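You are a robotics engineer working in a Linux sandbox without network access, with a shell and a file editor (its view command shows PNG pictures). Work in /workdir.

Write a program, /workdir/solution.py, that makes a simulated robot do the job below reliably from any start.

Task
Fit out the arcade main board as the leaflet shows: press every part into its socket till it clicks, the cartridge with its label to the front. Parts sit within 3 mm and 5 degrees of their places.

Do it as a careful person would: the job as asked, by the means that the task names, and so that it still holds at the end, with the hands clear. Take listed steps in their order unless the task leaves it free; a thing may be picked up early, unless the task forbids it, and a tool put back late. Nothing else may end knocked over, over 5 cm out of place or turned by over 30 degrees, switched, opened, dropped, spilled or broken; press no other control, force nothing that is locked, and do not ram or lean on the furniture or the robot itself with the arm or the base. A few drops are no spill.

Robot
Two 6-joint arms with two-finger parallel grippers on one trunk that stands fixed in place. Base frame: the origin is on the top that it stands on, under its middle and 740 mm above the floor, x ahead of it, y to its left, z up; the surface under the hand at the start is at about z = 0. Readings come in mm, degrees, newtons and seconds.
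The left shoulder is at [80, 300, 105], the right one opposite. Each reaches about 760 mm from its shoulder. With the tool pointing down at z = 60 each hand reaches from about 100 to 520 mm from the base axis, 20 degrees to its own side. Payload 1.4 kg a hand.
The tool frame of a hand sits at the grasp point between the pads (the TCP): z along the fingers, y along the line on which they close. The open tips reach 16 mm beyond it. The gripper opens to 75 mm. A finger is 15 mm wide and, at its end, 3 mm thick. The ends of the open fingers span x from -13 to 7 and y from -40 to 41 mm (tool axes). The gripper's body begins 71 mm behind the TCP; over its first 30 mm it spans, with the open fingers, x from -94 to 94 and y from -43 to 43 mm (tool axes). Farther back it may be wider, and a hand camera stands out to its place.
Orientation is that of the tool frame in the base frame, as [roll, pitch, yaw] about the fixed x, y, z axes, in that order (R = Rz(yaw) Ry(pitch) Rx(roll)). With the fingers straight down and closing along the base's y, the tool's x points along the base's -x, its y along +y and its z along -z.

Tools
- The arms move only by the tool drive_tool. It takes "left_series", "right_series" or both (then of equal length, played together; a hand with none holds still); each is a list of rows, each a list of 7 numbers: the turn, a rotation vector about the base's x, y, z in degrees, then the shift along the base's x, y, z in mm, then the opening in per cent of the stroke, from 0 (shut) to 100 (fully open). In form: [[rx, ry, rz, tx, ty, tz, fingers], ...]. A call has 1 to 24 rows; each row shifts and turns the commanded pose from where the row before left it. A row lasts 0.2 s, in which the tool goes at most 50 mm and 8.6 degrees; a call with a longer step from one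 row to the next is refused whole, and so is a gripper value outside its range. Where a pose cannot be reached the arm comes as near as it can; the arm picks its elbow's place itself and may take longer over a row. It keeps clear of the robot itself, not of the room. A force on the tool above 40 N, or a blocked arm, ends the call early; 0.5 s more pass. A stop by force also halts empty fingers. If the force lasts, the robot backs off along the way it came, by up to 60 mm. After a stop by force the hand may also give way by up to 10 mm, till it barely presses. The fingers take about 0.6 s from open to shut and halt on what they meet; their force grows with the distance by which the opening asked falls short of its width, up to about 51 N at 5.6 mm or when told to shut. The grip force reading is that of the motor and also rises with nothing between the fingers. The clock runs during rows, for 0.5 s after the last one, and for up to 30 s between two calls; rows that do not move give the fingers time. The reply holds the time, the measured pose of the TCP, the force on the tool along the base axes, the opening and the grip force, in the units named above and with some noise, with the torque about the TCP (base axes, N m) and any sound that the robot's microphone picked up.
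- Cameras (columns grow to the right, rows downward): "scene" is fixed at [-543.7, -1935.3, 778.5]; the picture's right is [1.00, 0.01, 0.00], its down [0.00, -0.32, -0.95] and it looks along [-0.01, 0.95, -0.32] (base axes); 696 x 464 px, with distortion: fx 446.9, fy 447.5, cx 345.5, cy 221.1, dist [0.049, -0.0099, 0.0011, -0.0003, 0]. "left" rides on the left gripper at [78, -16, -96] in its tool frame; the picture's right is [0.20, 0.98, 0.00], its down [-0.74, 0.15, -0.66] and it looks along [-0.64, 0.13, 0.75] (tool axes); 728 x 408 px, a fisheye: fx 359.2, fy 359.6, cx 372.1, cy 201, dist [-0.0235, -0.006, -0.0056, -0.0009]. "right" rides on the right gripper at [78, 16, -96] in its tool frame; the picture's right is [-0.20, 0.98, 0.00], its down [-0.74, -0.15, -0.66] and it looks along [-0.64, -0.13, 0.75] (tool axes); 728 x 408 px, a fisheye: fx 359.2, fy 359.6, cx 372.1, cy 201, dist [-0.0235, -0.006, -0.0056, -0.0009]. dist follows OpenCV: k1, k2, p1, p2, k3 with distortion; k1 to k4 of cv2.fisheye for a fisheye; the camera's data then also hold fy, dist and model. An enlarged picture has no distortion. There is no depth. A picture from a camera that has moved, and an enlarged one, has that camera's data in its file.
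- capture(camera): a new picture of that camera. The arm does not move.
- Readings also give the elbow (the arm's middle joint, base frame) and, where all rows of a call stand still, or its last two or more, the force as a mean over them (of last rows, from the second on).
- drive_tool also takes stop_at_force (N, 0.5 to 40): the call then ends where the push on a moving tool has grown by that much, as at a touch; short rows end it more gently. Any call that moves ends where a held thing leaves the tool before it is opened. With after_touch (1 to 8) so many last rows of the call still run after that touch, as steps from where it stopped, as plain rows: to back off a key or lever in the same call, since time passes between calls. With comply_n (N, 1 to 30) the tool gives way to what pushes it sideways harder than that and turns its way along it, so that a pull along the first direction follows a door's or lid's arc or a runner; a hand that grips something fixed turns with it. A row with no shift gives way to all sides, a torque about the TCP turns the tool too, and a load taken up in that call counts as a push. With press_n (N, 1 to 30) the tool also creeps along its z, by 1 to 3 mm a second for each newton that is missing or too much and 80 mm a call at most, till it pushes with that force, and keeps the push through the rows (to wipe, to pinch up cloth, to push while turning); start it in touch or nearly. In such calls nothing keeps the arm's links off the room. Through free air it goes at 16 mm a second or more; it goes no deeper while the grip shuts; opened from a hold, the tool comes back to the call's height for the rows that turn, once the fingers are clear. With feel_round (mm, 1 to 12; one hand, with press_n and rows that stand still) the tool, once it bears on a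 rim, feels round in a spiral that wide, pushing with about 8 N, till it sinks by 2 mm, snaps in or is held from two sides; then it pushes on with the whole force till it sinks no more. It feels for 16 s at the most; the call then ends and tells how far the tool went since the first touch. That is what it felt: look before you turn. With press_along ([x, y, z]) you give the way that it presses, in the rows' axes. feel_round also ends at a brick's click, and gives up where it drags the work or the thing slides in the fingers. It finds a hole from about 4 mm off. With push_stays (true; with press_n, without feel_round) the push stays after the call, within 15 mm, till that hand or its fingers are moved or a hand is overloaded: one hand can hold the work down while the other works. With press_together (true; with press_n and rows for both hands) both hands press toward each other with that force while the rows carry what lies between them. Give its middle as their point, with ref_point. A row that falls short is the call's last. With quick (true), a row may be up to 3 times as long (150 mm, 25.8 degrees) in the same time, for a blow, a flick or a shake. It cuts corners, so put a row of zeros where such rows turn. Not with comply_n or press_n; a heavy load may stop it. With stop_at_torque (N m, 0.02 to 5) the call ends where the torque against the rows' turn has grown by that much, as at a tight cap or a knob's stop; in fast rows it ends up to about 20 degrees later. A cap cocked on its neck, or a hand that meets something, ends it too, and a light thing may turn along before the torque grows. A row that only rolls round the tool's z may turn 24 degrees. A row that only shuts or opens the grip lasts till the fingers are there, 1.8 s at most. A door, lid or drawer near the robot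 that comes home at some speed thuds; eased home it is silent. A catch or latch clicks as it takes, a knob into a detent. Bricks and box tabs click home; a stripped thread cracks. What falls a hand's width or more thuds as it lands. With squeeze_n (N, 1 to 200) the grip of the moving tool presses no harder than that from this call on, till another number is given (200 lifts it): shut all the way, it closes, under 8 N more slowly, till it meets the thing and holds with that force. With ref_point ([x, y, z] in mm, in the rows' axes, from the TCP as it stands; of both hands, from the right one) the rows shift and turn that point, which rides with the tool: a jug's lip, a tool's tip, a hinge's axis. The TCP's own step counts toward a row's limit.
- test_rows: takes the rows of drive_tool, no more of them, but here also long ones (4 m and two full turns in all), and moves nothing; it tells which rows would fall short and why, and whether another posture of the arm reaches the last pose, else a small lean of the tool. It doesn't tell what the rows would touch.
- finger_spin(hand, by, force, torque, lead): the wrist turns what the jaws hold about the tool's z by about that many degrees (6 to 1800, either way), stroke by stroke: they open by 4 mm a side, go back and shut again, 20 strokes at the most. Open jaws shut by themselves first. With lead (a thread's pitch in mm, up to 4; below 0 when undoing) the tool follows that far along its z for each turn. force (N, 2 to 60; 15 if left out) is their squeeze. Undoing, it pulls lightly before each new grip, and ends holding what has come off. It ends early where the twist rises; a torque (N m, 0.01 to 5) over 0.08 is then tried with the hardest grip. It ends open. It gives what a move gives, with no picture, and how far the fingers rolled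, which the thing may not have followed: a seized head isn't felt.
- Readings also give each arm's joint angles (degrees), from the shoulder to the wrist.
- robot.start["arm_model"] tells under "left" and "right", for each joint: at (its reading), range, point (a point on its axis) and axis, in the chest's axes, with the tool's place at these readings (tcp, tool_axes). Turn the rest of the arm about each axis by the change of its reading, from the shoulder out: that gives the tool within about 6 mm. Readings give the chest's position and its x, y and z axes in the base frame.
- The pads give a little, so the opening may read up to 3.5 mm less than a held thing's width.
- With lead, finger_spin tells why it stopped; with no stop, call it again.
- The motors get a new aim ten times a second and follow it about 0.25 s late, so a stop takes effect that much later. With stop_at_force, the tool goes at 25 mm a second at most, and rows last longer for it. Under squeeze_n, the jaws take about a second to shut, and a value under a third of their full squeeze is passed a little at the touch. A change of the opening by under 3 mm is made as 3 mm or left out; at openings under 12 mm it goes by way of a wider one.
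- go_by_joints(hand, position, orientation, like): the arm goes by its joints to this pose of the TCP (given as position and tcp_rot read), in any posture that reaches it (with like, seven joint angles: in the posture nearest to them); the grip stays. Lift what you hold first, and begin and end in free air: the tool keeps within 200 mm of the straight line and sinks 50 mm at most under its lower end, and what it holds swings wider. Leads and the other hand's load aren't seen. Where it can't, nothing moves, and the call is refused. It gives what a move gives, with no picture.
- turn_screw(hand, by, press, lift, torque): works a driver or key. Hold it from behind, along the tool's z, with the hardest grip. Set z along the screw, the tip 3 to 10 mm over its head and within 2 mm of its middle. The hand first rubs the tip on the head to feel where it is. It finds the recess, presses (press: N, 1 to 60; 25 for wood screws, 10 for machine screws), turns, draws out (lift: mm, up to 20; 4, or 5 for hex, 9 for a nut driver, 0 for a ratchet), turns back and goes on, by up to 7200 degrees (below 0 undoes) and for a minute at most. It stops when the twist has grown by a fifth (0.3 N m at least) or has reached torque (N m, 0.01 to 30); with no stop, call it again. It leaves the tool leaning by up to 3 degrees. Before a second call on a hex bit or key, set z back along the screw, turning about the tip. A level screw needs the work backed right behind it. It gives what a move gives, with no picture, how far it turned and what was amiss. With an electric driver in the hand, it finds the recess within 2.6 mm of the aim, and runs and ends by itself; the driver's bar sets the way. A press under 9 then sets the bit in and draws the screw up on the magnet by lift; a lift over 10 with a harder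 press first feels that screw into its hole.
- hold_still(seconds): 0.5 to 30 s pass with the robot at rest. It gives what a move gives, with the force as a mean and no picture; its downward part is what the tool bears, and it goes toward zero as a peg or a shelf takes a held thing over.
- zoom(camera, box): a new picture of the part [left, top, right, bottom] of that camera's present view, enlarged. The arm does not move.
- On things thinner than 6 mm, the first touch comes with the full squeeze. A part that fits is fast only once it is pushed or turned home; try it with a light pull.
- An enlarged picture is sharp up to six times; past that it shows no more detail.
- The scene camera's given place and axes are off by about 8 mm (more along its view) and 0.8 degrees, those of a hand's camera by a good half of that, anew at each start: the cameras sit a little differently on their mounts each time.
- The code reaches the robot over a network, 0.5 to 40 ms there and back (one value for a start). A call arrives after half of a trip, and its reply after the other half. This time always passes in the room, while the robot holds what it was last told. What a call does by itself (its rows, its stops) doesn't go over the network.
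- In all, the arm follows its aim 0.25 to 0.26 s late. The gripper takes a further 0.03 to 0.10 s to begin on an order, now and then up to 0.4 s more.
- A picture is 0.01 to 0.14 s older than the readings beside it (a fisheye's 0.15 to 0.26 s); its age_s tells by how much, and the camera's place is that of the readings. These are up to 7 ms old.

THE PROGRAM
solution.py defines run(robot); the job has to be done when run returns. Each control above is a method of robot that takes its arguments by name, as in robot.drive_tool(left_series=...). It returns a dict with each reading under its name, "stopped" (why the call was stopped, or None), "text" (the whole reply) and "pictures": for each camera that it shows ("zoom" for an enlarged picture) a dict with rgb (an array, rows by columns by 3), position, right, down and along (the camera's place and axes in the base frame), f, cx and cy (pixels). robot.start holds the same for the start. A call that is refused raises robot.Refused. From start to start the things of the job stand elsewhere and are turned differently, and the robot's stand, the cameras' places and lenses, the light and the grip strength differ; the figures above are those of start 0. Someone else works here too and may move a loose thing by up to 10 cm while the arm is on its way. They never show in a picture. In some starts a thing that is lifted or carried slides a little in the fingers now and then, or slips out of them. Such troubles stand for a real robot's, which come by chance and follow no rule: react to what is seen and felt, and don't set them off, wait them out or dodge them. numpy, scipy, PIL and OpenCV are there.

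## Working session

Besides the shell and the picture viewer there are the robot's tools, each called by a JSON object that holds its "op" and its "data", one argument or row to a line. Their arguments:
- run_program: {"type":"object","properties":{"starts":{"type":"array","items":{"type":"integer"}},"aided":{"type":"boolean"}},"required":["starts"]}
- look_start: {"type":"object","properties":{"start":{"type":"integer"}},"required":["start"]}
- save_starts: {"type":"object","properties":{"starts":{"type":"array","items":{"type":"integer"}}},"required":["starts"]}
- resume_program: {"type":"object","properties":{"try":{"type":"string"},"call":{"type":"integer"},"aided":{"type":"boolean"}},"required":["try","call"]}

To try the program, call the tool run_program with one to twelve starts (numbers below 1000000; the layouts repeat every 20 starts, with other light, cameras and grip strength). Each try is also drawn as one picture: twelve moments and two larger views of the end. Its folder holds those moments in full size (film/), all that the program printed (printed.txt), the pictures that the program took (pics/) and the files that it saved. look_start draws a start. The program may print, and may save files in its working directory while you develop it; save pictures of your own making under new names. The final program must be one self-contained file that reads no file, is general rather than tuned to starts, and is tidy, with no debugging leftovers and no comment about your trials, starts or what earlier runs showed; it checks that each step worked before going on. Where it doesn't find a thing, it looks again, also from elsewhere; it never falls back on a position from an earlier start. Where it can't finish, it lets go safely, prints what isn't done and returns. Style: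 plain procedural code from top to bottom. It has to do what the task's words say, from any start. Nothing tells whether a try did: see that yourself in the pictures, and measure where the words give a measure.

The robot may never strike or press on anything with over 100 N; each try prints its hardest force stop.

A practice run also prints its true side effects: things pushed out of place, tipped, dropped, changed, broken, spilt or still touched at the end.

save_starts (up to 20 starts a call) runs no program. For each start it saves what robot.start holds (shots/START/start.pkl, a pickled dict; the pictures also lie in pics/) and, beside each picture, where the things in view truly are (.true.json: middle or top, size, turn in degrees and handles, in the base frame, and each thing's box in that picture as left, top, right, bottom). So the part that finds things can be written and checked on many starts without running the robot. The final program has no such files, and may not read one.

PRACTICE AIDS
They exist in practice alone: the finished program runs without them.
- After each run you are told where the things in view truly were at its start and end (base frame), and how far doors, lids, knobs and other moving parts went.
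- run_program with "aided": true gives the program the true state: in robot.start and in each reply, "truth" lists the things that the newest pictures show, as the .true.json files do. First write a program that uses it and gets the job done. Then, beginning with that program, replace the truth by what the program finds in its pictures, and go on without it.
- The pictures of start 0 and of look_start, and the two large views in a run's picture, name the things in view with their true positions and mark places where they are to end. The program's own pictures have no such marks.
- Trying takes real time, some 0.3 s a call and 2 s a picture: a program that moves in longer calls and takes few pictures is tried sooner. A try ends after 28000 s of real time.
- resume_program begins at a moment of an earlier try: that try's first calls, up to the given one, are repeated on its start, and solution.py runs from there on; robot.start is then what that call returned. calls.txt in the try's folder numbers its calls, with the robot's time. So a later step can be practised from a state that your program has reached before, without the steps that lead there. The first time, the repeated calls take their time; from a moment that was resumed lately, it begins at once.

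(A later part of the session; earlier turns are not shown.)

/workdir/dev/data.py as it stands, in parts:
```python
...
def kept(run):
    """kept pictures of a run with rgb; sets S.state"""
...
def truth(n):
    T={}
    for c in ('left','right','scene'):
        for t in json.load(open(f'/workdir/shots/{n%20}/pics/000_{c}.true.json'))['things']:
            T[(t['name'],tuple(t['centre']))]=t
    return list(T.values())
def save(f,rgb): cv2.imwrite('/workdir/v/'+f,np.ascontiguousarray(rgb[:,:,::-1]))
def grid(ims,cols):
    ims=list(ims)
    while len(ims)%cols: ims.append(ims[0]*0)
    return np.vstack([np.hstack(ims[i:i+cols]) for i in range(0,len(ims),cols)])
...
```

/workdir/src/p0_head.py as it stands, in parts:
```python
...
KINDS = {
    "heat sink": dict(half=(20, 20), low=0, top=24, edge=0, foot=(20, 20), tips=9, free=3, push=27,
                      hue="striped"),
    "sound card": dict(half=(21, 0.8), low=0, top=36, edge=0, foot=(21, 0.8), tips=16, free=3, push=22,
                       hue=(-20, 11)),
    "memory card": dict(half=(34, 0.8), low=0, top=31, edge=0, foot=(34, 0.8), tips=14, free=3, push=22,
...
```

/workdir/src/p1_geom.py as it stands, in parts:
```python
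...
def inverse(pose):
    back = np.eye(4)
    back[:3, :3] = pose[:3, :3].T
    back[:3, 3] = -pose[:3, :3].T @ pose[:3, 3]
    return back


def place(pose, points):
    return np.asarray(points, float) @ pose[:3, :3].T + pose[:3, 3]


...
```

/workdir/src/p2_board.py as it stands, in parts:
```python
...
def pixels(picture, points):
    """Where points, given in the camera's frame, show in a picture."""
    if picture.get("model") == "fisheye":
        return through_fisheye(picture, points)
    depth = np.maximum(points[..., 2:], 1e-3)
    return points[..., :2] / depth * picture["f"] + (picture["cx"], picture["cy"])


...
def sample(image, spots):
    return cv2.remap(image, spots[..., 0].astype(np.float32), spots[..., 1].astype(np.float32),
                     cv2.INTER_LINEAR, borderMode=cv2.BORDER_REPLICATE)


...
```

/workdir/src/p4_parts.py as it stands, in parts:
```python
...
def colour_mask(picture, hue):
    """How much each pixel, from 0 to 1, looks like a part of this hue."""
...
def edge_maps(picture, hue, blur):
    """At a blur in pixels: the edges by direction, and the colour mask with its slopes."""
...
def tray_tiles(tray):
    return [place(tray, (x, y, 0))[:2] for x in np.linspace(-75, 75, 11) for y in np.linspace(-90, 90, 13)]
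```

```bash
cd /workdir; cat src/p7_work.py; cat dev/data.py dev/k.py dev/c7.py
```

```text
# ---------------------------------------------------------------------------------------------
# Picking a part up

def close_look(hand, kind, pose, margin):
    corners = place(pose, part_corners(kind))
    return zoom_on(hand, np.vstack([corners + margin * step for step in (*np.eye(3), *-np.eye(3))]))


def see_standing(hand, part, spread):
    """Measures a standing part anew from where the hand is; tells whether it is still there."""
    kind, pose = part["kind"], part["pose"]
    picture = close_look(hand, kind, pose, 2 * spread + 3)
    others = [part_solid(other["kind"], other["pose"]) for other in state["parts"] if other is not part]
    pose, match = fit_part([picture], kind, pose, about_middle(kind, pose), (0.1, 0.1, 0.25, spread, spread, 0.1),
                           (1.2, 0.6, 0.3)[spread < 1.5:], lowest=6 * ("card" in kind), solids=others)
    keep(picture, "standing", kind=kind, pose=pose, match=match)  #D
    say("    standing %.2f" % match, difference(pose, part["pose"]).round(1), "z %.1f" % pose[2, 3])  #D
    part["pose"] = pose
    return match > 0.3


def holding(hand):
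    return state["held"][hand] is not None and abs(grip_width(hand) - state["held"][hand]["width"]) < 2


def see_held(hand):
    """Measures how the part sits in the fingers; tells whether it is there."""
    if not holding(hand):
        return False
    part = state["held"][hand]
    kind, pads = part["kind"], tool(hand) @ shift(0, 0, TIP - 6)
    pose = tool(hand) @ part["in hand"]
    picture = close_look(hand, kind, pose, 5)
    still = fit_part([picture], kind, pose, pads, (0.15, 0.3, 0.15, 0.25, 0.3, 0.05), (0.4, 0.2))
    slipped = fit_part([picture], kind, pose, pads, (0.15, 4, 0.15, 0.2, 0.3, 2.5), (1.0, 0.6, 0.4, 0.2))
    pose, match = slipped if slipped[1] > still[1] + 0.08 else still
    keep(picture, "held", kind=kind, pose=pose, match=match)  #D
    say("    held", *["%.2f %s" % (f[1], difference(inverse(pads) @ f[0], inverse(pads) @ tool(hand) @ part["in hand"]).round(1)) for f in (still, slipped)], "SLIP" * int(match != still[1]), grip_width(hand))  #D
    part["in hand"] = inverse(tool(hand)) @ pose
    return match > 0.25


def squared(kind, in_hand):
    """A part's pose in the tool's frame once the fingers have centred it and laid it flat."""
    axis = in_hand[:3, np.abs(in_hand[1, :3]).argmax()]
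    spin = np.degrees(np.cross(axis * np.sign(axis[1]), (0, 1, 0))) * (1, 1, kind != "knob")
    middle = place(in_hand, (0, 0, KINDS[kind]["tips"] + 6))
    return shift(middle[0], 0, middle[2]) @ nudge(np.r_[spin, 0, 0, 0]) @ shift(*-middle) @ in_hand


def pick(plan):
    """Takes a part up; tells whether the hand holds it."""
    part, grip = plan["part"], plan["grip"]
    hand, kind = part["hand"], part["kind"]
    use(hand)
    part["pose"] = plan["pose"]

    def target(height):
        pose = part["pose"]
        middle = place(pose, (0, 0, KINDS[kind]["tips"] + 6))
        return eased(hand, level(*middle[:2], pose[2, 3] + height, heading(pose)) @ grip, 1.0)

    over = KINDS[kind]["top"] - KINDS[kind]["tips"] + 8
    if not (fly(hand, overhead(hand, target(over)), plan["opening"]) and see_standing(hand, part, 3.0)
            and settle(hand, target(over)) and see_standing(hand, part, 1.5)):
        return False
    for _ in range(4):
        if not (jiggle(hand, command_for(hand, target(0)), 4, stay=3) and see_standing(hand, part, 0.8)):
            return False
        miss = place(inverse(tool(hand)), target(0)[:3, 3])
        say("    miss", miss.round(1))  #D
        if np.all(np.abs(miss) < (2.2, 1.3, 2.0)):
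            break
        state["slack"][hand] = state["slack"][hand] + 0.7 * (joints(hand, target(0))[0] - joints(hand, tool(hand))[0])
    part["in hand"] = squared(kind, inverse(tool(hand)) @ part["pose"])
    set_opening(hand, 0)
    if abs(grip_width(hand) - plan["width"] + 1) > 2.5:
        say("    bad width", grip_width(hand))  #D
        set_opening(hand, plan["opening"])
        return False
    state["parts"] = [other for other in state["parts"] if other is not part]
    state["held"][hand], part["width"] = part, grip_width(hand)
    up = eased(hand, shift(0, 0, 18) @ tool(hand), 1.0)
    jiggle(hand, command_for(hand, up), 1.6, twist=0.8)
    say("    lifted", difference(tool(hand), up).round(1), state["reply"][hand + "_contact_force"])  #D
    return see_held(hand)


# ---------------------------------------------------------------------------------------------
# Pressing a part home

def tool_for(hand, pose):
    """The tool's pose that puts the held part at a pose."""
    return pose @ inverse(state["held"][hand]["in hand"])


def held_from(hand, pose):
    """Where the held part's foot is in the frame of a pose."""
    return (inverse(pose) @ tool(hand) @ state["held"][hand]["in hand"])[:3, 3]


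def press(hand, pose, force, sway=0.0):
    """Pushes the held part straight down with a force, as it stands at a pose.

    With sway, a sideways force then goes round twice and works the part down a socket's lead-in.
    """
    command = command_for(hand, tool_for(hand, pose))
    foot = (command @ state["held"][hand]["in hand"])[:3, 3]
    if not jiggle(hand, strained(hand, command, foot, (0, 0, -force)), 6):
        return False
    sizes = np.interp(range(19), (0, 4, 13, 18), (0, sway, sway, 0))
    return not sway or drive(hand, [strained(hand, command, foot, turn(2, 45 * i)[:3, :3] @ (size, 0, -force))
                                    for i, size in enumerate(sizes)])


def approach(name, hand):
    """Brings the held part low over its socket; tells whether it got there."""
    part, height = state["held"][hand], SOCKETS[name][4] - SOCKETS[name][3] + 17
    for _ in range(4):
        before = state["board"]
        if not fly(hand, overhead(hand, tool_for(hand, before @ seat(name)))) or not holding(hand):
            return False
        if look_at_board(hand) is None and not find_board(hand):
            return False
        if np.linalg.norm((state["board"] - before)[:2, 3]) < 12:
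            before = state["board"]
            if not see_held(hand) or reach(hand, tool_for(hand, before @ seat(name))) < 0.5:
                return False
            if not settle(hand, eased(hand, tool_for(hand, before @ seat(name) @ shift(0, 0, height)), 1.0)):
                return False
            if look_at_board(hand) is not None and np.linalg.norm((state["board"] - before)[:2, 3]) < 8:
                return True
    return False


def hover(hand, name, spot):
    """Holds the part at a spot in the frame of its seat; gives that frame, or None."""
    place_of = state["board"] @ seat(name)
    for _ in range(4):
        if not settle(hand, tool_for(hand, place_of @ shift(*spot))) or not holding(hand):
            return None
        board = look_at_board(hand)
        if board is None or np.linalg.norm((board @ seat(name) - place_of)[:3, 3]) > 8:
            return None
        place_of = board @ seat(name)
        miss = held_from(hand, place_of) - spot
        say("    hover", miss.round(1))  #D
        if np.abs(miss[:2]).max() < 0.7:
            break
    return place_of if np.abs(miss).max() < 3 else None


def push_home(name, hand, place_of, hopeful):
    """Lowers the part and presses it; gives how far it had sunk into the socket under a light push."""
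    model, depth = KINDS[SOCKETS[name][0]], SOCKETS[name][4] - SOCKETS[name][3]

    def now():
        return place_of @ shift(0, 0, np.clip(held_from(hand, place_of)[2], 0, depth + 3))

    jiggle(hand, command_for(hand, tool_for(hand, place_of @ shift(0, 0, depth - 4))), 1.3, stay=1)
    say("    down", held_from(hand, place_of).round(1), state["reply"][hand + "_contact_force"])  #D
    going = state["clicked"] or press(hand, now(), 3) and press(hand, now(), 5, sway=3.0)
    sunk = depth - held_from(hand, place_of)[2]
    say("    push 6", held_from(hand, place_of).round(1), "of", depth, state["reply"][hand + "_contact_force"])  #D
    force = 6  #D
    if going and (sunk > model["free"] or hopeful):
        for force in range(12, model["push"] + 1, 5):
            if state["clicked"] or not press(hand, now(), force):
                break
            say("    push", force, held_from(hand, place_of).round(1), "of", depth, state["reply"][hand + "_contact_force"])  #D
    press(hand, place_of @ shift(*held_from(hand, place_of)), 1)
    TALLY.append((name, sum(t[0] == name for t in TALLY), force, bool(state["clicked"])))  #D
    return sunk


def insert(name, hand):
    """Brings the held part over its socket and presses it home; tells whether it clicked."""
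    part, depth = state["held"][hand], SOCKETS[name][4] - SOCKETS[name][3]
    place_of = None
    for attempt, (along, across) in enumerate(SEARCH):
        if place_of is None and not approach(name, hand) or not see_held(hand):
            return False
        offset = inverse(part["in hand"])[:2, :2] @ (along, across)
        place_of = hover(hand, name, (*offset, depth + 3))
        if place_of is None:
            continue
        state["clicked"] = False
        sunk = push_home(name, hand, place_of @ shift(*offset, 0), attempt % 3 == 1)
        if DEBUG > 1 or not state["clicked"]:  #D
            look_at_board(hand); keep(close_look(hand, part["kind"], tool(hand) @ part["in hand"], 5), "seated" if state["clicked"] else "touch", kind=part["kind"], pose=tool(hand) @ part["in hand"], name=name)  #D
        say("    rest", held_from(hand, place_of).round(1), "attempt", attempt, "CLICK" * int(state["clicked"]))  #D
        if state["clicked"]:
            return True
        # A picture leaves open how far off the part is along the line of sight; the rim tells.
        ray = (part["in hand"] - lens_mount(hand))[:3, 3]
        error = np.clip(0.8 * (1.2 - sunk), -2, 2.5) / -(tool(hand)[2, :3] @ ray)
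        part["in hand"] = shift(*error * ray) @ part["in hand"]
        jiggle(hand, command_for(hand, tool_for(hand, place_of @ shift(*offset, depth + 6))), 2.5, twist=0.8)
    return False


# Where the part is tried next, along and across the fingers, as long as it meets the socket's rim.
SEARCH = ((0, 0), (0, 0), (0, 0), (1.5, 0), (-1.5, 0), (0, 0), (0, 1.5), (0, -1.5), (3, 0), (-3, 0))


def let_go(hand):
    state["held"][hand] = None
    set_opening(hand, max(grip_width(hand) + 8, 13))
    jiggle(hand, command_for(hand, eased(hand, shift(0, 0, 32) @ tool(hand), 1.0)), 6, stay=0)


def put_back(hand):
    """Sets the held part down where it was taken from."""
    pose = state["held"][hand]["pose"]
    if holding(hand) and fly(hand, eased(hand, shift(0, 0, 14) @ tool_for(hand, pose), 1.0)):
        jiggle(hand, command_for(hand, tool_for(hand, pose)), 1.5, twist=0.8)
        press(hand, pose @ shift(0, 0, max(held_from(hand, pose)[2], 0)), 2, sway=1.2)
    let_go(hand)
import pickle,sys,numpy as np,cv2,glob,json
sys.path.insert(0,'/workdir')
import solution as S
np.set_printoptions(suppress=True,linewidth=220,precision=2)
def kept(run):
    """kept pictures of a run with rgb; sets S.state"""
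    L=pickle.load(open(f'/workdir/runs/{run}/log.pkl','rb'))
    S.state.update(L['state'])
    fs=[f for f in sorted(glob.glob(f'/workdir/runs/{run}/pics/*.png'),key=lambda f:int(f.split('/')[-1].split('_')[0])) if not f.split('/')[-1].startswith('000_')]
    n=sum(len(r['pictures']) for _,_,r in L['log']);fs=fs[len(fs)-n:]
    out=[]
    for k in L['kept']:
        k=dict(k);k['file']=fs[k['n']-1];k['rgb']=cv2.imread(k['file'])[:,:,::-1].copy();out.append(k)
    return out,L
def truth(n):
    T={}
    for c in ('left','right','scene'):
        for t in json.load(open(f'/workdir/shots/{n%20}/pics/000_{c}.true.json'))['things']:
            T[(t['name'],tuple(t['centre']))]=t
    return list(T.values())
def save(f,rgb): cv2.imwrite('/workdir/v/'+f,np.ascontiguousarray(rgb[:,:,::-1]))
def grid(ims,cols):
    ims=list(ims)
    while len(ims)%cols: ims.append(ims[0]*0)
    return np.vstack([np.hstack(ims[i:i+cols]) for i in range(0,len(ims),cols)])
import os
def run(n): return os.path.basename(sorted(glob.glob(f'/workdir/runs/*_start{n}'))[-1])
def survey(n):
    """tray views of a survey run with the truth moved into the frame of each hand's pictures"""
    K,L=kept(run(n))
    T=[t for t in truth(n)]
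    return K,L,T
# k.py run cols width first last [tags] : kept pictures with overlays
from data import *
from c7 import draw
K,L=kept(sys.argv[1]);cols=int(sys.argv[2]);w=int(sys.argv[3])
sel=sys.argv[4].split(',')
if sel==['list']:
    print(' '.join('%d:%s%s'%(i,k['tag'][:2],k.get('kind','')[:3]) for i,k in enumerate(K)));sys.exit()
idx=[]
for s in sel:
    if '-' in s: a,b=map(int,s.split('-'));idx+=range(a,b+1)
    else: idx.append(int(s))
ims=[]
for i in idx:
    p=K[i];im=p['rgb'].copy()
    if 'kind' in p and os.environ.get('O','1')=='1': draw(im,p,p['kind'],p['pose'])
    im=cv2.resize(im[::-1,::-1],(w,w),interpolation=cv2.INTER_AREA)
    cv2.putText(im,'%d %s %s'%(i,p['tag'],'%.2f'%p['match'] if 'match' in p else ''),(4,14),0,.5,(255,255,0),1);ims.append(im)
save('a.png',grid(ims,cols))
from data import *
import time
NAME={'heat sink':'large heat sink','sound card':'sound card','memory card':'memory card','cartridge':'game cartridge','dongle':'wireless dongle','plug':'terminal plug','relay':'blue relay','knob':'volume knob','orange fuse':'orange fuse','red fuse':'red fuse'}
def views(K,h):
    V=[p for p in K if p['hand']==h and p['tag']=='tray']
    for p in V:
        if 'tool' not in p: p['tool']=p['camera']@S.inverse(S.lens_mount(h));p['width']=75
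    return V
def draw(im,p,kind,pose,col=(255,255,0),**kw):
    o=S.outline(p,kind,pose,**kw);pts,rim=o['points'],o['rim']
    for (u,v),r in zip(S.pixels(p,S.place(S.inverse(p['camera'])@pose,pts)),rim):
        cv2.circle(im,(int(u*16),int(v*16)),12,col if r else (255,0,255),-1,cv2.LINE_AA,4)
if __name__=='__main__':
  ims=[]
  for n in map(int,sys.argv[1:]):
    K,L,T=survey(n)
    for h in os.environ.get('H','left right').split():
        V=views(K,h);t0=time.time();res=[];im=V[0]['rgb'].copy();P=[];Q=[]
        for i,k in enumerate(S.KINDS):
            if (i<4)!=(h=='left'): continue
            f=S.search_parts(V,k,S.tray_tiles(L['state']['trays'][h]),5)
            tt=[t for t in T if t['name']==NAME[k]];m={'memory card':2,'plug':2,'relay':3}.get(k,1)
            for pose,s in f[:m]:
                draw(im,V[0],k,pose)
                if tt:
                    t=min(tt,key=lambda t:np.linalg.norm(t['centre'][:2]-pose[:2,3]));P.append(pose[:3,3]);Q.append(t['centre'][:2]+[5,(S.heading(pose)-t['yaw']+90)%180-90 if k!='knob' else np.nan])
            res.append(k[:4]+' '+'/'.join('%d'%(100*s) for _,s in f[:m])+'|'+('%d'%(100*f[m][1]) if len(f)>m else ''))
        P=np.array(P);Q=np.array(Q);d=P-Q[:,:3];d[:,:2]-=np.median(d[:,:2],0)
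        print(n,h[0],'%.0fs'%(time.time()-t0),' '.join(res),'dxy %.1f z %.1f..%.1f yaw %.1f'%(abs(d[:,:2]).max(),d[:,2].min(),d[:,2].max(),np.nanmax(abs(Q[:,3]-np.nanmedian(Q[:,3])))),flush=True)
        ims.append(im[::-1,::-1][128:])
  save('a.png',grid(ims[:4],2))
```

```bash
cd /workdir; grep -n -A22 "^K1" runs/023_start47/debug.txt | head -70; cd dev; python3 k.py 023_start47 3 420 93-96,97,98; python3 -c "
from data import *
K,L=kept('023_start47')
for i in range(90,104): print(i,K[i]['tag'],K[i].get('vias'),K[i].get('board') is not None)
"
```

```text
256:K1 {'cost': 2.0, 'opening': 29.0, 'quarter': 0.0, 'lean': 0.0} call 319
257-      [87] standing
258-    standing 0.78 [-0.   0.  -0.2  1.1 -0.7 -0. ] z 5.0
259-      [88] standing
260-    standing 0.73 [-0.   0.  -0.  -0.6  0.2 -0. ] z 4.9
261-      [89] standing
262-    standing 0.74 [-0.   0.  -0.  -0.3  0.4 -0. ] z 4.9
263-    miss [-0.1 -0.  -0.4]
264-    lifted [-0.  -0.3  0.   0.5  0.8 -0.3] [1.5, 0.4, 0.5]
265-      [90] held
266-    held 0.69 [ 0.1 -0.1  0.  -0.1  0.7  0. ] 0.73 [ 0.1 -1.2 -0.  -0.7  0.6  0.7]  17.2
267-      [91] board
268-      [92] held
269-    held 0.66 [ 0.1 -0.1  0.   0.1 -0.   0. ] 0.69 [ 0.   2.   0.   0.2 -0.2  0.6]  17.2
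270-      [93] board
271-      [94] held
272-    held 0.61 [ 0.1  0.2  0.   0.1 -0.1  0. ] 0.62 [ 0.   2.6  0.   0.6 -0.1  0.5]  17.2
273-      [95] board
274-      [96] board
275-      [97] held
276-    held 0.72 [ 0.  -0.1  0.  -0.1  0.   0. ] 0.73 [-0.   1.8  0.   0.1 -0.   0.5]  17.2
277-      [98] board
278-      [99] held
--
354:K1 {'cost': 2.0, 'opening': 29.0, 'quarter': 0.0, 'lean': 0.0} call 430
355-      [144] standing
356-    standing 0.78 [-0.   0.   0.   0.5 -0.  -0. ] z 5.0
357-      [145] standing
358-    standing 0.76 [-0.   0.  -0.  -0.7  0.2 -0. ] z 4.9
359-      [146] standing
360-    standing 0.74 [-0.  -0.   0.1 -0.3  0.3 -0. ] z 4.9
361-    miss [ 0.7 -0.9  0. ]
362-    lifted [-0.1  0.   0.  -0.1  0.2 -0.4] [-1.2, -0.1, -0.2]
363-      [147] held
364-    held 0.80 [ 0.  -0.1  0.1 -0.2  0.8  0. ] 0.81 [ 0.  -1.1  0.1 -0.6  0.8  0.2]  17.2
365-      [148] board
366-      [149] held
367-    held 0.70 [-0. -0.  0. -0.  0.  0.] 0.70 [-0.1  2.   0.1  0.2 -0.1  0.5]  17.2
368-      [150] board
369-      [151] held
370-    held 0.64 [ 0.   0.1  0.   0.1 -0.1  0. ] 0.64 [ 0.   2.5  0.   0.5 -0.2  0.4]  17.2
371-      [152] board
372-      [153] board
373-      [154] held
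374-    held 0.73 [-0.  -0.1  0.1 -0.1  0.1  0. ] 0.72 [-0.1  1.9  0.1  0.2  0.   0.4]  17.2
375-      [155] board
376-      [156] held
--
452:K1 {'cost': 2.0, 'opening': 29.0, 'quarter': 0.0, 'lean': 0.0} call 540
453-      [201] standing
454-    standing 0.77 [-0.   0.  -0.1  0.3  0.6 -0. ] z 5.0
455-      [202] standing
456-    standing 0.73 [-0.   0.  -0.1 -0.7 -0.  -0.1] z 4.9
457-      [203] standing
458-    standing 0.72 [-0.   0.  -0.   0.  -0.2 -0.1] z 4.8
459-    miss [ 0.6 -0.4 -0.3]
460-    lifted [ 0.  -0.1 -0.1  0.1 -0.6 -0.3] [-0.3, 0.0, -0.7]
461-      [204] held
462-    held 0.77 [ 0.1 -0.2  0.1 -0.1  0.9  0. ] 0.80 [ 0.1 -1.   0.  -0.6  0.8  0.5]  17.2
463-      [205] board
464-      [206] held
465-    held 0.66 [ 0.1 -0.   0.  -0.  -0.   0. ] 0.71 [-0.  -0.1  0.  -0.4 -0.1  0.6]  17.2
466-      [207] board
467-      [208] held
468-    held 0.58 [ 0.   0.2  0.   0.1 -0.1  0. ] 0.62 [-0.   2.6  0.1  0.4 -0.2  0.7]  17.2
469-      [209] board
470-      [210] board
471-      [211] held
472-    held 0.70 [ 0.  -0.1  0.  -0.1  0.   0. ] 0.71 [-0.   1.8  0.1  0.1 -0.1  0.5]  17.2
473-      [212] board
90 held None False
91 board 11 True
92 held None False
93 board 5 True
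94 held None False
95 board 0 False
96 board 13 True
97 held None False
98 board 5 True
99 held None False
100 board 0 False
101 board 12 True
102 held None False
103 board 5 True
```

View /workdir/v/a.png

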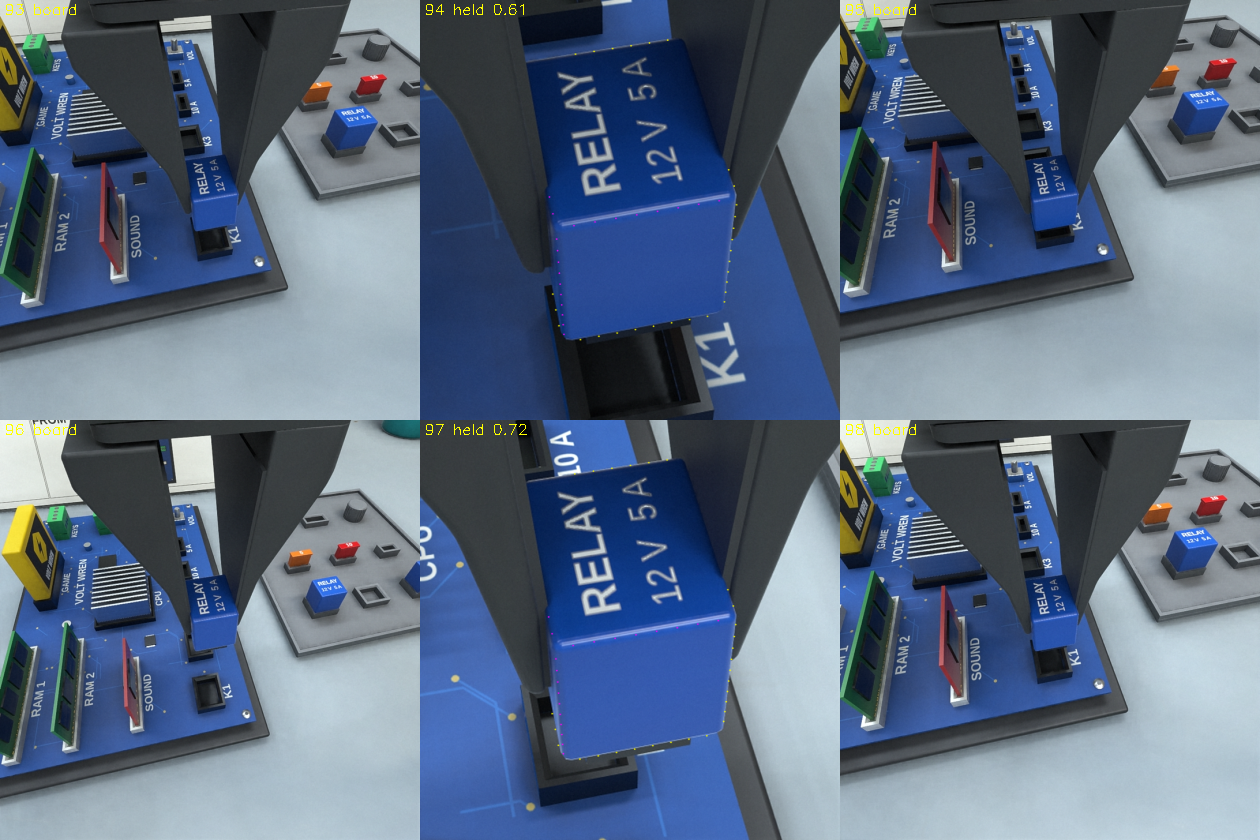

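```bash
cd /workdir; grep -n "DRIVE\|SLIDE\|FAILED\|slide\|board grip\|RETURN" runs/023_start47/debug.txt | cut -c1-330 | head -40; echo; grep -n "found\|front\|tray " runs/023_start46/debug.txt runs/023_start50/debug.txt | cut -c1-220 | head -60
```

```text
38:   board grip 2 left
42:   DRIVE ["left joints allow a turn about the tool's z of: [80.0, -150.0]", 'stops so far: 1', 'stopped in row 3 (left hand): the arm was blocked; the commanded pose is now the measured one']
43:    slide 0.96 [-1.6 -0.8  0. ] [ -2.7 -11.1   0. ] -0.09 [-0.1 -0.1 -0.8 12.2 70.7 -0.4] 45.6
45:SLIDE [304.  36.] [290. -40.] [291. -35.] -1
337:  FAILED K1
435:  FAILED K1
533:  FAILED K1
634:  FAILED K1
635:   DRIVE astray [ 3.4  0.3 -1.2  0.8 -0.8 -4. ]
636:   DRIVE astray [-0.8  2.  -3.3  0.7  0.2  0.4]
637:   DRIVE astray [ 0.1  1.6 -3.5  1.4 -0.5 -0.6]
693:   DRIVE astray [-0.   2.  -3.6  1.5 -0.6 -0.5]
694:  FAILED K3
695:   DRIVE astray [ 3.1 -1.6  0.3  1.6 -0.5 -3.9]
696:   DRIVE astray [ 0.5  1.8 -3.3  1.  -0.4 -1.2]
713:   DRIVE astray [ 2.5  0.1 -0.7  0.8 -0.3 -3.3]
714:  FAILED K3
715:   DRIVE astray [ 0.5  2.1 -3.4  1.2  0.1 -1.1]
732:   DRIVE astray [ 2.4 -0.1 -0.1  0.4  0.  -3.6]
733:  FAILED K3
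785:   DRIVE astray [ 0.4  1.8 -3.3  0.9 -0.  -1.1]
786:  FAILED VOL
881:   board grip 2 left
885:    slide 1.00 [ 1.8 -5.3  0. ] [ 3.5 12.6  0. ] 0.05 [ -1.5   0.2   0.   -8.4 -77.9  -1.7] 45.6
887:RETURN [302.  38.] [301.  38.] -1 [-4.  6.]

runs/023_start46/debug.txt:3:tray 0.93 [ 364.5 -294.5] -90
runs/023_start46/debug.txt:7:  found dongle [([353.0, -346.0, 6.0], 91, np.float64(0.58))]
runs/023_start46/debug.txt:8:   front plug [0.63 0.  ] [0.37 0.  ]
runs/023_start46/debug.txt:9:   front plug [0.   0.52] [0.   0.96]
runs/023_start46/debug.txt:10:  found plug [([370.0, -248.0, 6.0], 11, np.float64(0.62)), ([415.0, -299.0, 6.0], 90, np.float64(0.61))]
runs/023_start46/debug.txt:11:  found relay [([306.0, -298.0, 6.0], 89, np.float64(0.59)), ([306.0, -346.0, 6.0], 89, np.float64(0.58)), ([307.0, -250.0, 5.0], 90, np.float64(0.57))]
runs/023_start46/debug.txt:12:  found knob [([415.0, -347.0, 5.0], -2, np.float64(0.44))]
runs/023_start46/debug.txt:13:  found orange fuse [([333.0, -290.0, 6.0], 99, np.float64(0.61))]
runs/023_start46/debug.txt:14:  found red fuse [([365.0, -304.0, 6.0], 125, np.float64(0.66))]
runs/023_start46/debug.txt:24:tray 0.9 [363.3 241.1] -92
runs/023_start46/debug.txt:28:  found heat sink [([324.0, 196.0, 6.0], 91, np.float64(0.66))]
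runs/023_start46/debug.txt:29:  found sound card [([317.0, 280.0, 6.0], 91, np.float64(0.74))]
runs/023_start46/debug.txt:30:  found memory card [([433.0, 276.0, 5.0], 91, np.float64(0.69)), ([378.0, 275.0, 4.0], 91, np.float64(0.63))]
runs/023_start46/debug.txt:31:   front cartridge [0.  0.7] [0.   1.06]
runs/023_start46/debug.txt:32:  found cartridge [([413.0, 195.0, 5.0], 92, np.float64(0.71))]
runs/023_start50/debug.txt:3:tray 0.91 [ 273.  -291.5] -88
runs/023_start50/debug.txt:7:  found dongle [([265.0, -341.0, 4.0], 91, np.float64(0.64))]
runs/023_start50/debug.txt:8:   front plug [0.   0.55] [0.   0.98]
runs/023_start50/debug.txt:9:   front plug [0.   0.52] [0.   0.52]
runs/023_start50/debug.txt:10:  found plug [([326.0, -293.0, 4.0], 89, np.float64(0.69)), ([310.0, -246.0, 5.0], 73, np.float64(0.63))]
runs/023_start50/debug.txt:11:  found relay [([217.0, -341.0, 4.0], 91, np.float64(0.65)), ([217.0, -293.0, 5.0], 91, np.float64(0.65)), ([216.0, -246.0, 5.0], 90, np.float64(0.64))]
runs/023_start50/debug.txt:12:  found knob [([326.0, -341.0, 4.0], 0, np.float64(0.49))]
runs/023_start50/debug.txt:13:  found orange fuse [([289.0, -236.0, 6.0], 135, np.float64(0.25))]
runs/023_start50/debug.txt:14:  found red fuse [([286.0, -289.0, 5.0], 38, np.float64(0.71))]
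runs/023_start50/debug.txt:23:tray 0.89 [277.5 239. ] -90
runs/023_start50/debug.txt:27:  found heat sink [([230.0, 194.0, 6.0], 90, np.float64(0.51))]
runs/023_start50/debug.txt:28:  found sound card []
runs/023_start50/debug.txt:29:  found memory card [([285.0, 273.0, 6.0], 90, np.float64(0.6)), ([341.0, 273.0, 7.0], 90, np.float64(0.58))]
runs/023_start50/debug.txt:30:   front cartridge [0.  0.7] [0. 1.]
runs/023_start50/debug.txt:31:  found cartridge [([319.0, 192.0, 6.0], 91, np.float64(0.67))]
runs/023_start50/debug.txt:64:tray 0.88 [277.5 240.5] -90
runs/023_start50/debug.txt:68:  found heat sink []
runs/023_start50/debug.txt:69:  found sound card []
runs/023_start50/debug.txt:70:  found memory card [([285.0, 273.0, 7.0], 90, np.float64(0.66)), ([340.0, 273.0, 7.0], 90, np.float64(0.63))]
runs/023_start50/debug.txt:71:   front cartridge [0.  0.7] [0.   0.99]
runs/023_start50/debug.txt:72:  found cartridge [([319.0, 192.0, 8.0], 91, np.float64(0.7))]
runs/023_start50/debug.txt:78:tray 0.89 [277.5 239. ] -90
runs/023_start50/debug.txt:82:  found heat sink []
runs/023_start50/debug.txt:83:  found sound card []
runs/023_start50/debug.txt:84:  found memory card [([340.0, 273.0, 8.0], 90, np.float64(0.57)), ([285.0, 273.0, 5.0], 90, np.float64(0.57))]
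runs/023_start50/debug.txt:85:   front cartridge [0.  0.7] [0.   0.98]
runs/023_start50/debug.txt:86:  found cartridge [([319.0, 192.0, 7.0], 91, np.float64(0.66))]
runs/023_start50/debug.txt:92:tray 0.88 [277.5 240.5] -90
runs/023_start50/debug.txt:96:  found heat sink []
runs/023_start50/debug.txt:97:  found sound card []
runs/023_start50/debug.txt:98:  found memory card [([285.0, 274.0, 6.0], 91, np.float64(0.66)), ([341.0, 274.0, 6.0], 90, np.float64(0.63))]
runs/023_start50/debug.txt:99:   front cartridge [0.  0.7] [0.   0.98]
runs/023_start50/debug.txt:100:  found cartridge [([319.0, 193.0, 7.0], 91, np.float64(0.75))]
runs/023_start50/debug.txt:106:tray 0.88 [277.5 239. ] -90
runs/023_start50/debug.txt:110:  found heat sink []
runs/023_start50/debug.txt:111:  found sound card [([225.0, 263.0, 7.0], 91, np.float64(0.41))]
runs/023_start50/debug.txt:112:  found memory card [([341.0, 274.0, 6.0], 90, np.float64(0.63)), ([285.0, 273.0, 6.0], 90, np.float64(0.57))]
runs/023_start50/debug.txt:113:   front cartridge [0.  0.7] [0. 1.]
runs/023_start50/debug.txt:114:  found cartridge [([319.0, 193.0, 6.0], 90, np.float64(0.59))]
runs/023_start50/debug.txt:392:tray 0.89 [ 273.  -291.5] -88
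runs/023_start50/debug.txt:396:  found dongle []
runs/023_start50/debug.txt:397:  found plug []
runs/023_start50/debug.txt:398:  found relay []
runs/023_start50/debug.txt:399:  found knob []
runs/023_start50/debug.txt:400:  found orange fuse [([285.0, -243.0, 4.0], 134, np.float64(0.28))]
```

```bash
cd /workdir/dev; python3 - <<'E'
from data import *
K,L=kept('023_start46')
a=[k['rgb'][::-1,::-1] for k in K if k['tag']=='tray'][:3]
K,L=kept('023_start50')
b=[k['rgb'][::-1,::-1] for k in K if k['tag']=='tray'][3:6]
print(a[0].shape)
save('a.png',grid([x[100:] for x in a+b],3))
E
```

```text
(728, 728, 3)
```

View /workdir/v/a.png

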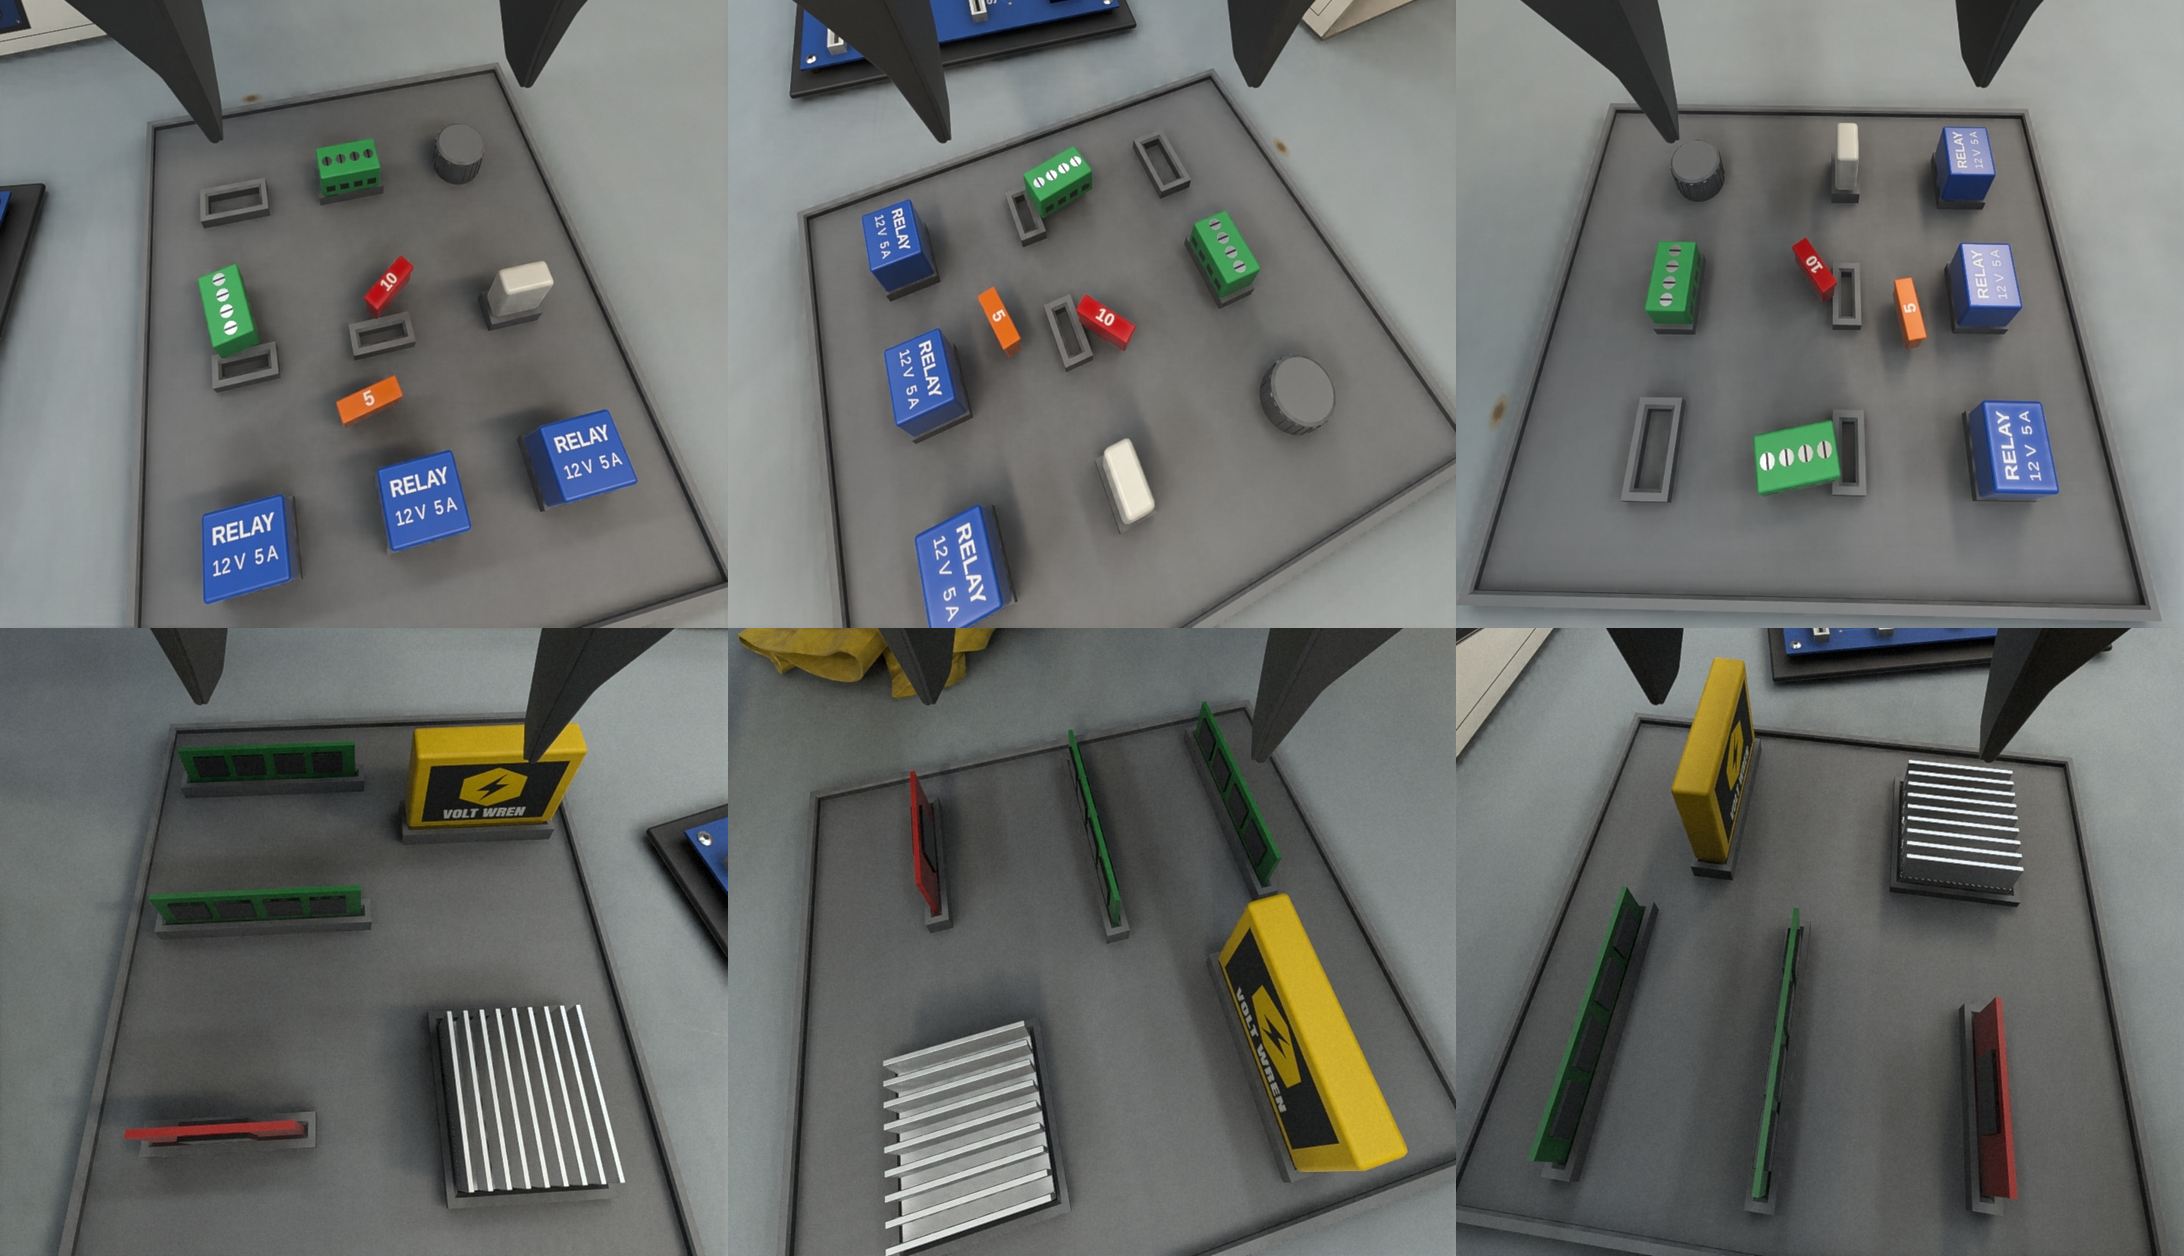

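```bash
cd /workdir/dev; python3 - <<'E'
from data import *
K,L=kept('023_start50')
V=[k for k in K if k['tag']=='tray'][3:6]
tiles=S.tray_tiles(L['state']['trays']['left'])
model=S.KINDS['sound card']
tops=np.array([(x,y,5+model['top']-4) for x,y in tiles])
shade=np.array([S.sample(cv2.dilate(S.edge_maps(p,model['hue'],4)[1][...,2],np.ones((15,15))),S.pixels(p,S.place(S.inverse(p['camera']),tops))[None])[0] for p in V])
o=np.argsort(-np.sort(shade,0)[-2:].mean(0))[:5]
print(np.array(tiles)[o],shade[:,o].T)
ims=[(S.colour_mask(p,model['hue'])*255).astype(np.uint8)[::-1,::-1,None].repeat(3,2) for p in V]
print([m.max() for m in ims])
for t in truth(6):
    if 'plug' in t['name']: print(t)
K,L=kept('023_start46')
print([(i,k['tag'],k.get('kind')) for i,k in enumerate(K) if k.get('kind')=='plug'])
E
ls ../runs/023_start46 ../runs/023_start46/film
```

```text
[[232.5 254. ]
 [232.5 269. ]
 [232.5 284. ]
 [232.5 299. ]
 [217.5 299. ]] [[0.   0.4  0.  ]
 [0.   0.04 0.35]
 [0.   0.2  0.01]
 [0.   0.01 0.17]
 [0.   0.04 0.  ]]
[np.uint8(255), np.uint8(255), np.uint8(255)]
{'name': 'terminal plug', 'centre': [374.0, -244.0, 17.0], 'size': [24.0, 14.0, 23.0], 'yaw': -169.0, 'tilt': 0, 'foot_top_z': [5.0, 28.0], 'box': [594, 267, 601, 273]}
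{'name': 'terminal plug', 'centre': [420.0, -295.0, 17.0], 'size': [24.0, 14.0, 23.0], 'yaw': -90.0, 'tilt': 0, 'foot_top_z': [5.0, 28.0], 'box': [612, 271, 619, 277]}
[(66, 'standing', 'plug'), (67, 'standing', 'plug'), (68, 'standing', 'plug'), (69, 'held', 'plug'), (71, 'held', 'plug'), (73, 'held', 'plug'), (77, 'standing', 'plug'), (78, 'standing', 'plug'), (79, 'standing', 'plug'), (80, 'held', 'plug'), (82, 'held', 'plug'), (84, 'held', 'plug')]
../runs/023_start46:
calls.txt
debug.txt
film
film.png
log.pkl
pics
printed.txt
solution.py

../runs/023_start46/film:
00_0s.png
01_45s.png
02_78s.png
03_137s.png
04_205s.png
05_261s.png
06_369s.png
07_457s.png
08_642s.png
09_882s.png
10_980s.png
11_1116s.png
```

```bash
cd /workdir/dev; cat ../runs/023_start46/printed.txt | cut -c1-1500; python3 k.py 023_start46 4 400 66,69,73,76,77,80,84,87; for t in 0 1 2 3 4 5 6 7 8 9; do python3 - <<E
from data import *
print($t,[(t['name'][:8],t['yaw']) for t in truth($t) if 'plug' in t['name'] or 'board' in t['name'] or 'cartr' in t['name'] or 'tray' in t['name']])
E
done
```

```text
All parts have clicked home.
pecks  | slips 0 stops 0 calls 546 pics 167
0 [('arcade m', -89.0), ('terminal', -90.0), ('terminal', -90.0), ('game car', -90.0), ('componen', -90.0)]
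1 [('arcade m', 104.0), ('terminal', -88.0), ('terminal', -88.0), ('game car', -93.0), ('componen', -88.0)]
2 [('arcade m', -72.0), ('terminal', 28.0), ('terminal', -90.0), ('game car', -89.0), ('card tra', -89.0), ('componen', -90.0)]
3 [('arcade m', -168.0), ('terminal', -90.0), ('terminal', -90.0), ('game car', -95.0), ('card tra', -95.0), ('componen', -90.0)]
4 [('arcade m', -178.0), ('terminal', -90.0), ('terminal', -90.0), ('game car', -97.0)]
5 [('arcade m', -89.0), ('terminal', -68.0), ('terminal', -90.0), ('game car', -90.0), ('card tra', -90.0)]
6 [('arcade m', 83.0), ('terminal', -169.0), ('terminal', -90.0), ('game car', -88.0), ('componen', -90.0)]
7 [('arcade m', -3.0), ('terminal', -90.0), ('terminal', -90.0), ('game car', -88.0), ('card tra', -88.0)]
8 [('arcade m', 78.0), ('terminal', -90.0), ('terminal', -95.0), ('game car', -91.0), ('card tra', -91.0)]
9 [('arcade m', 106.0), ('terminal', -89.0), ('terminal', -77.0), ('game car', -84.0), ('card tra', -84.0)]
```

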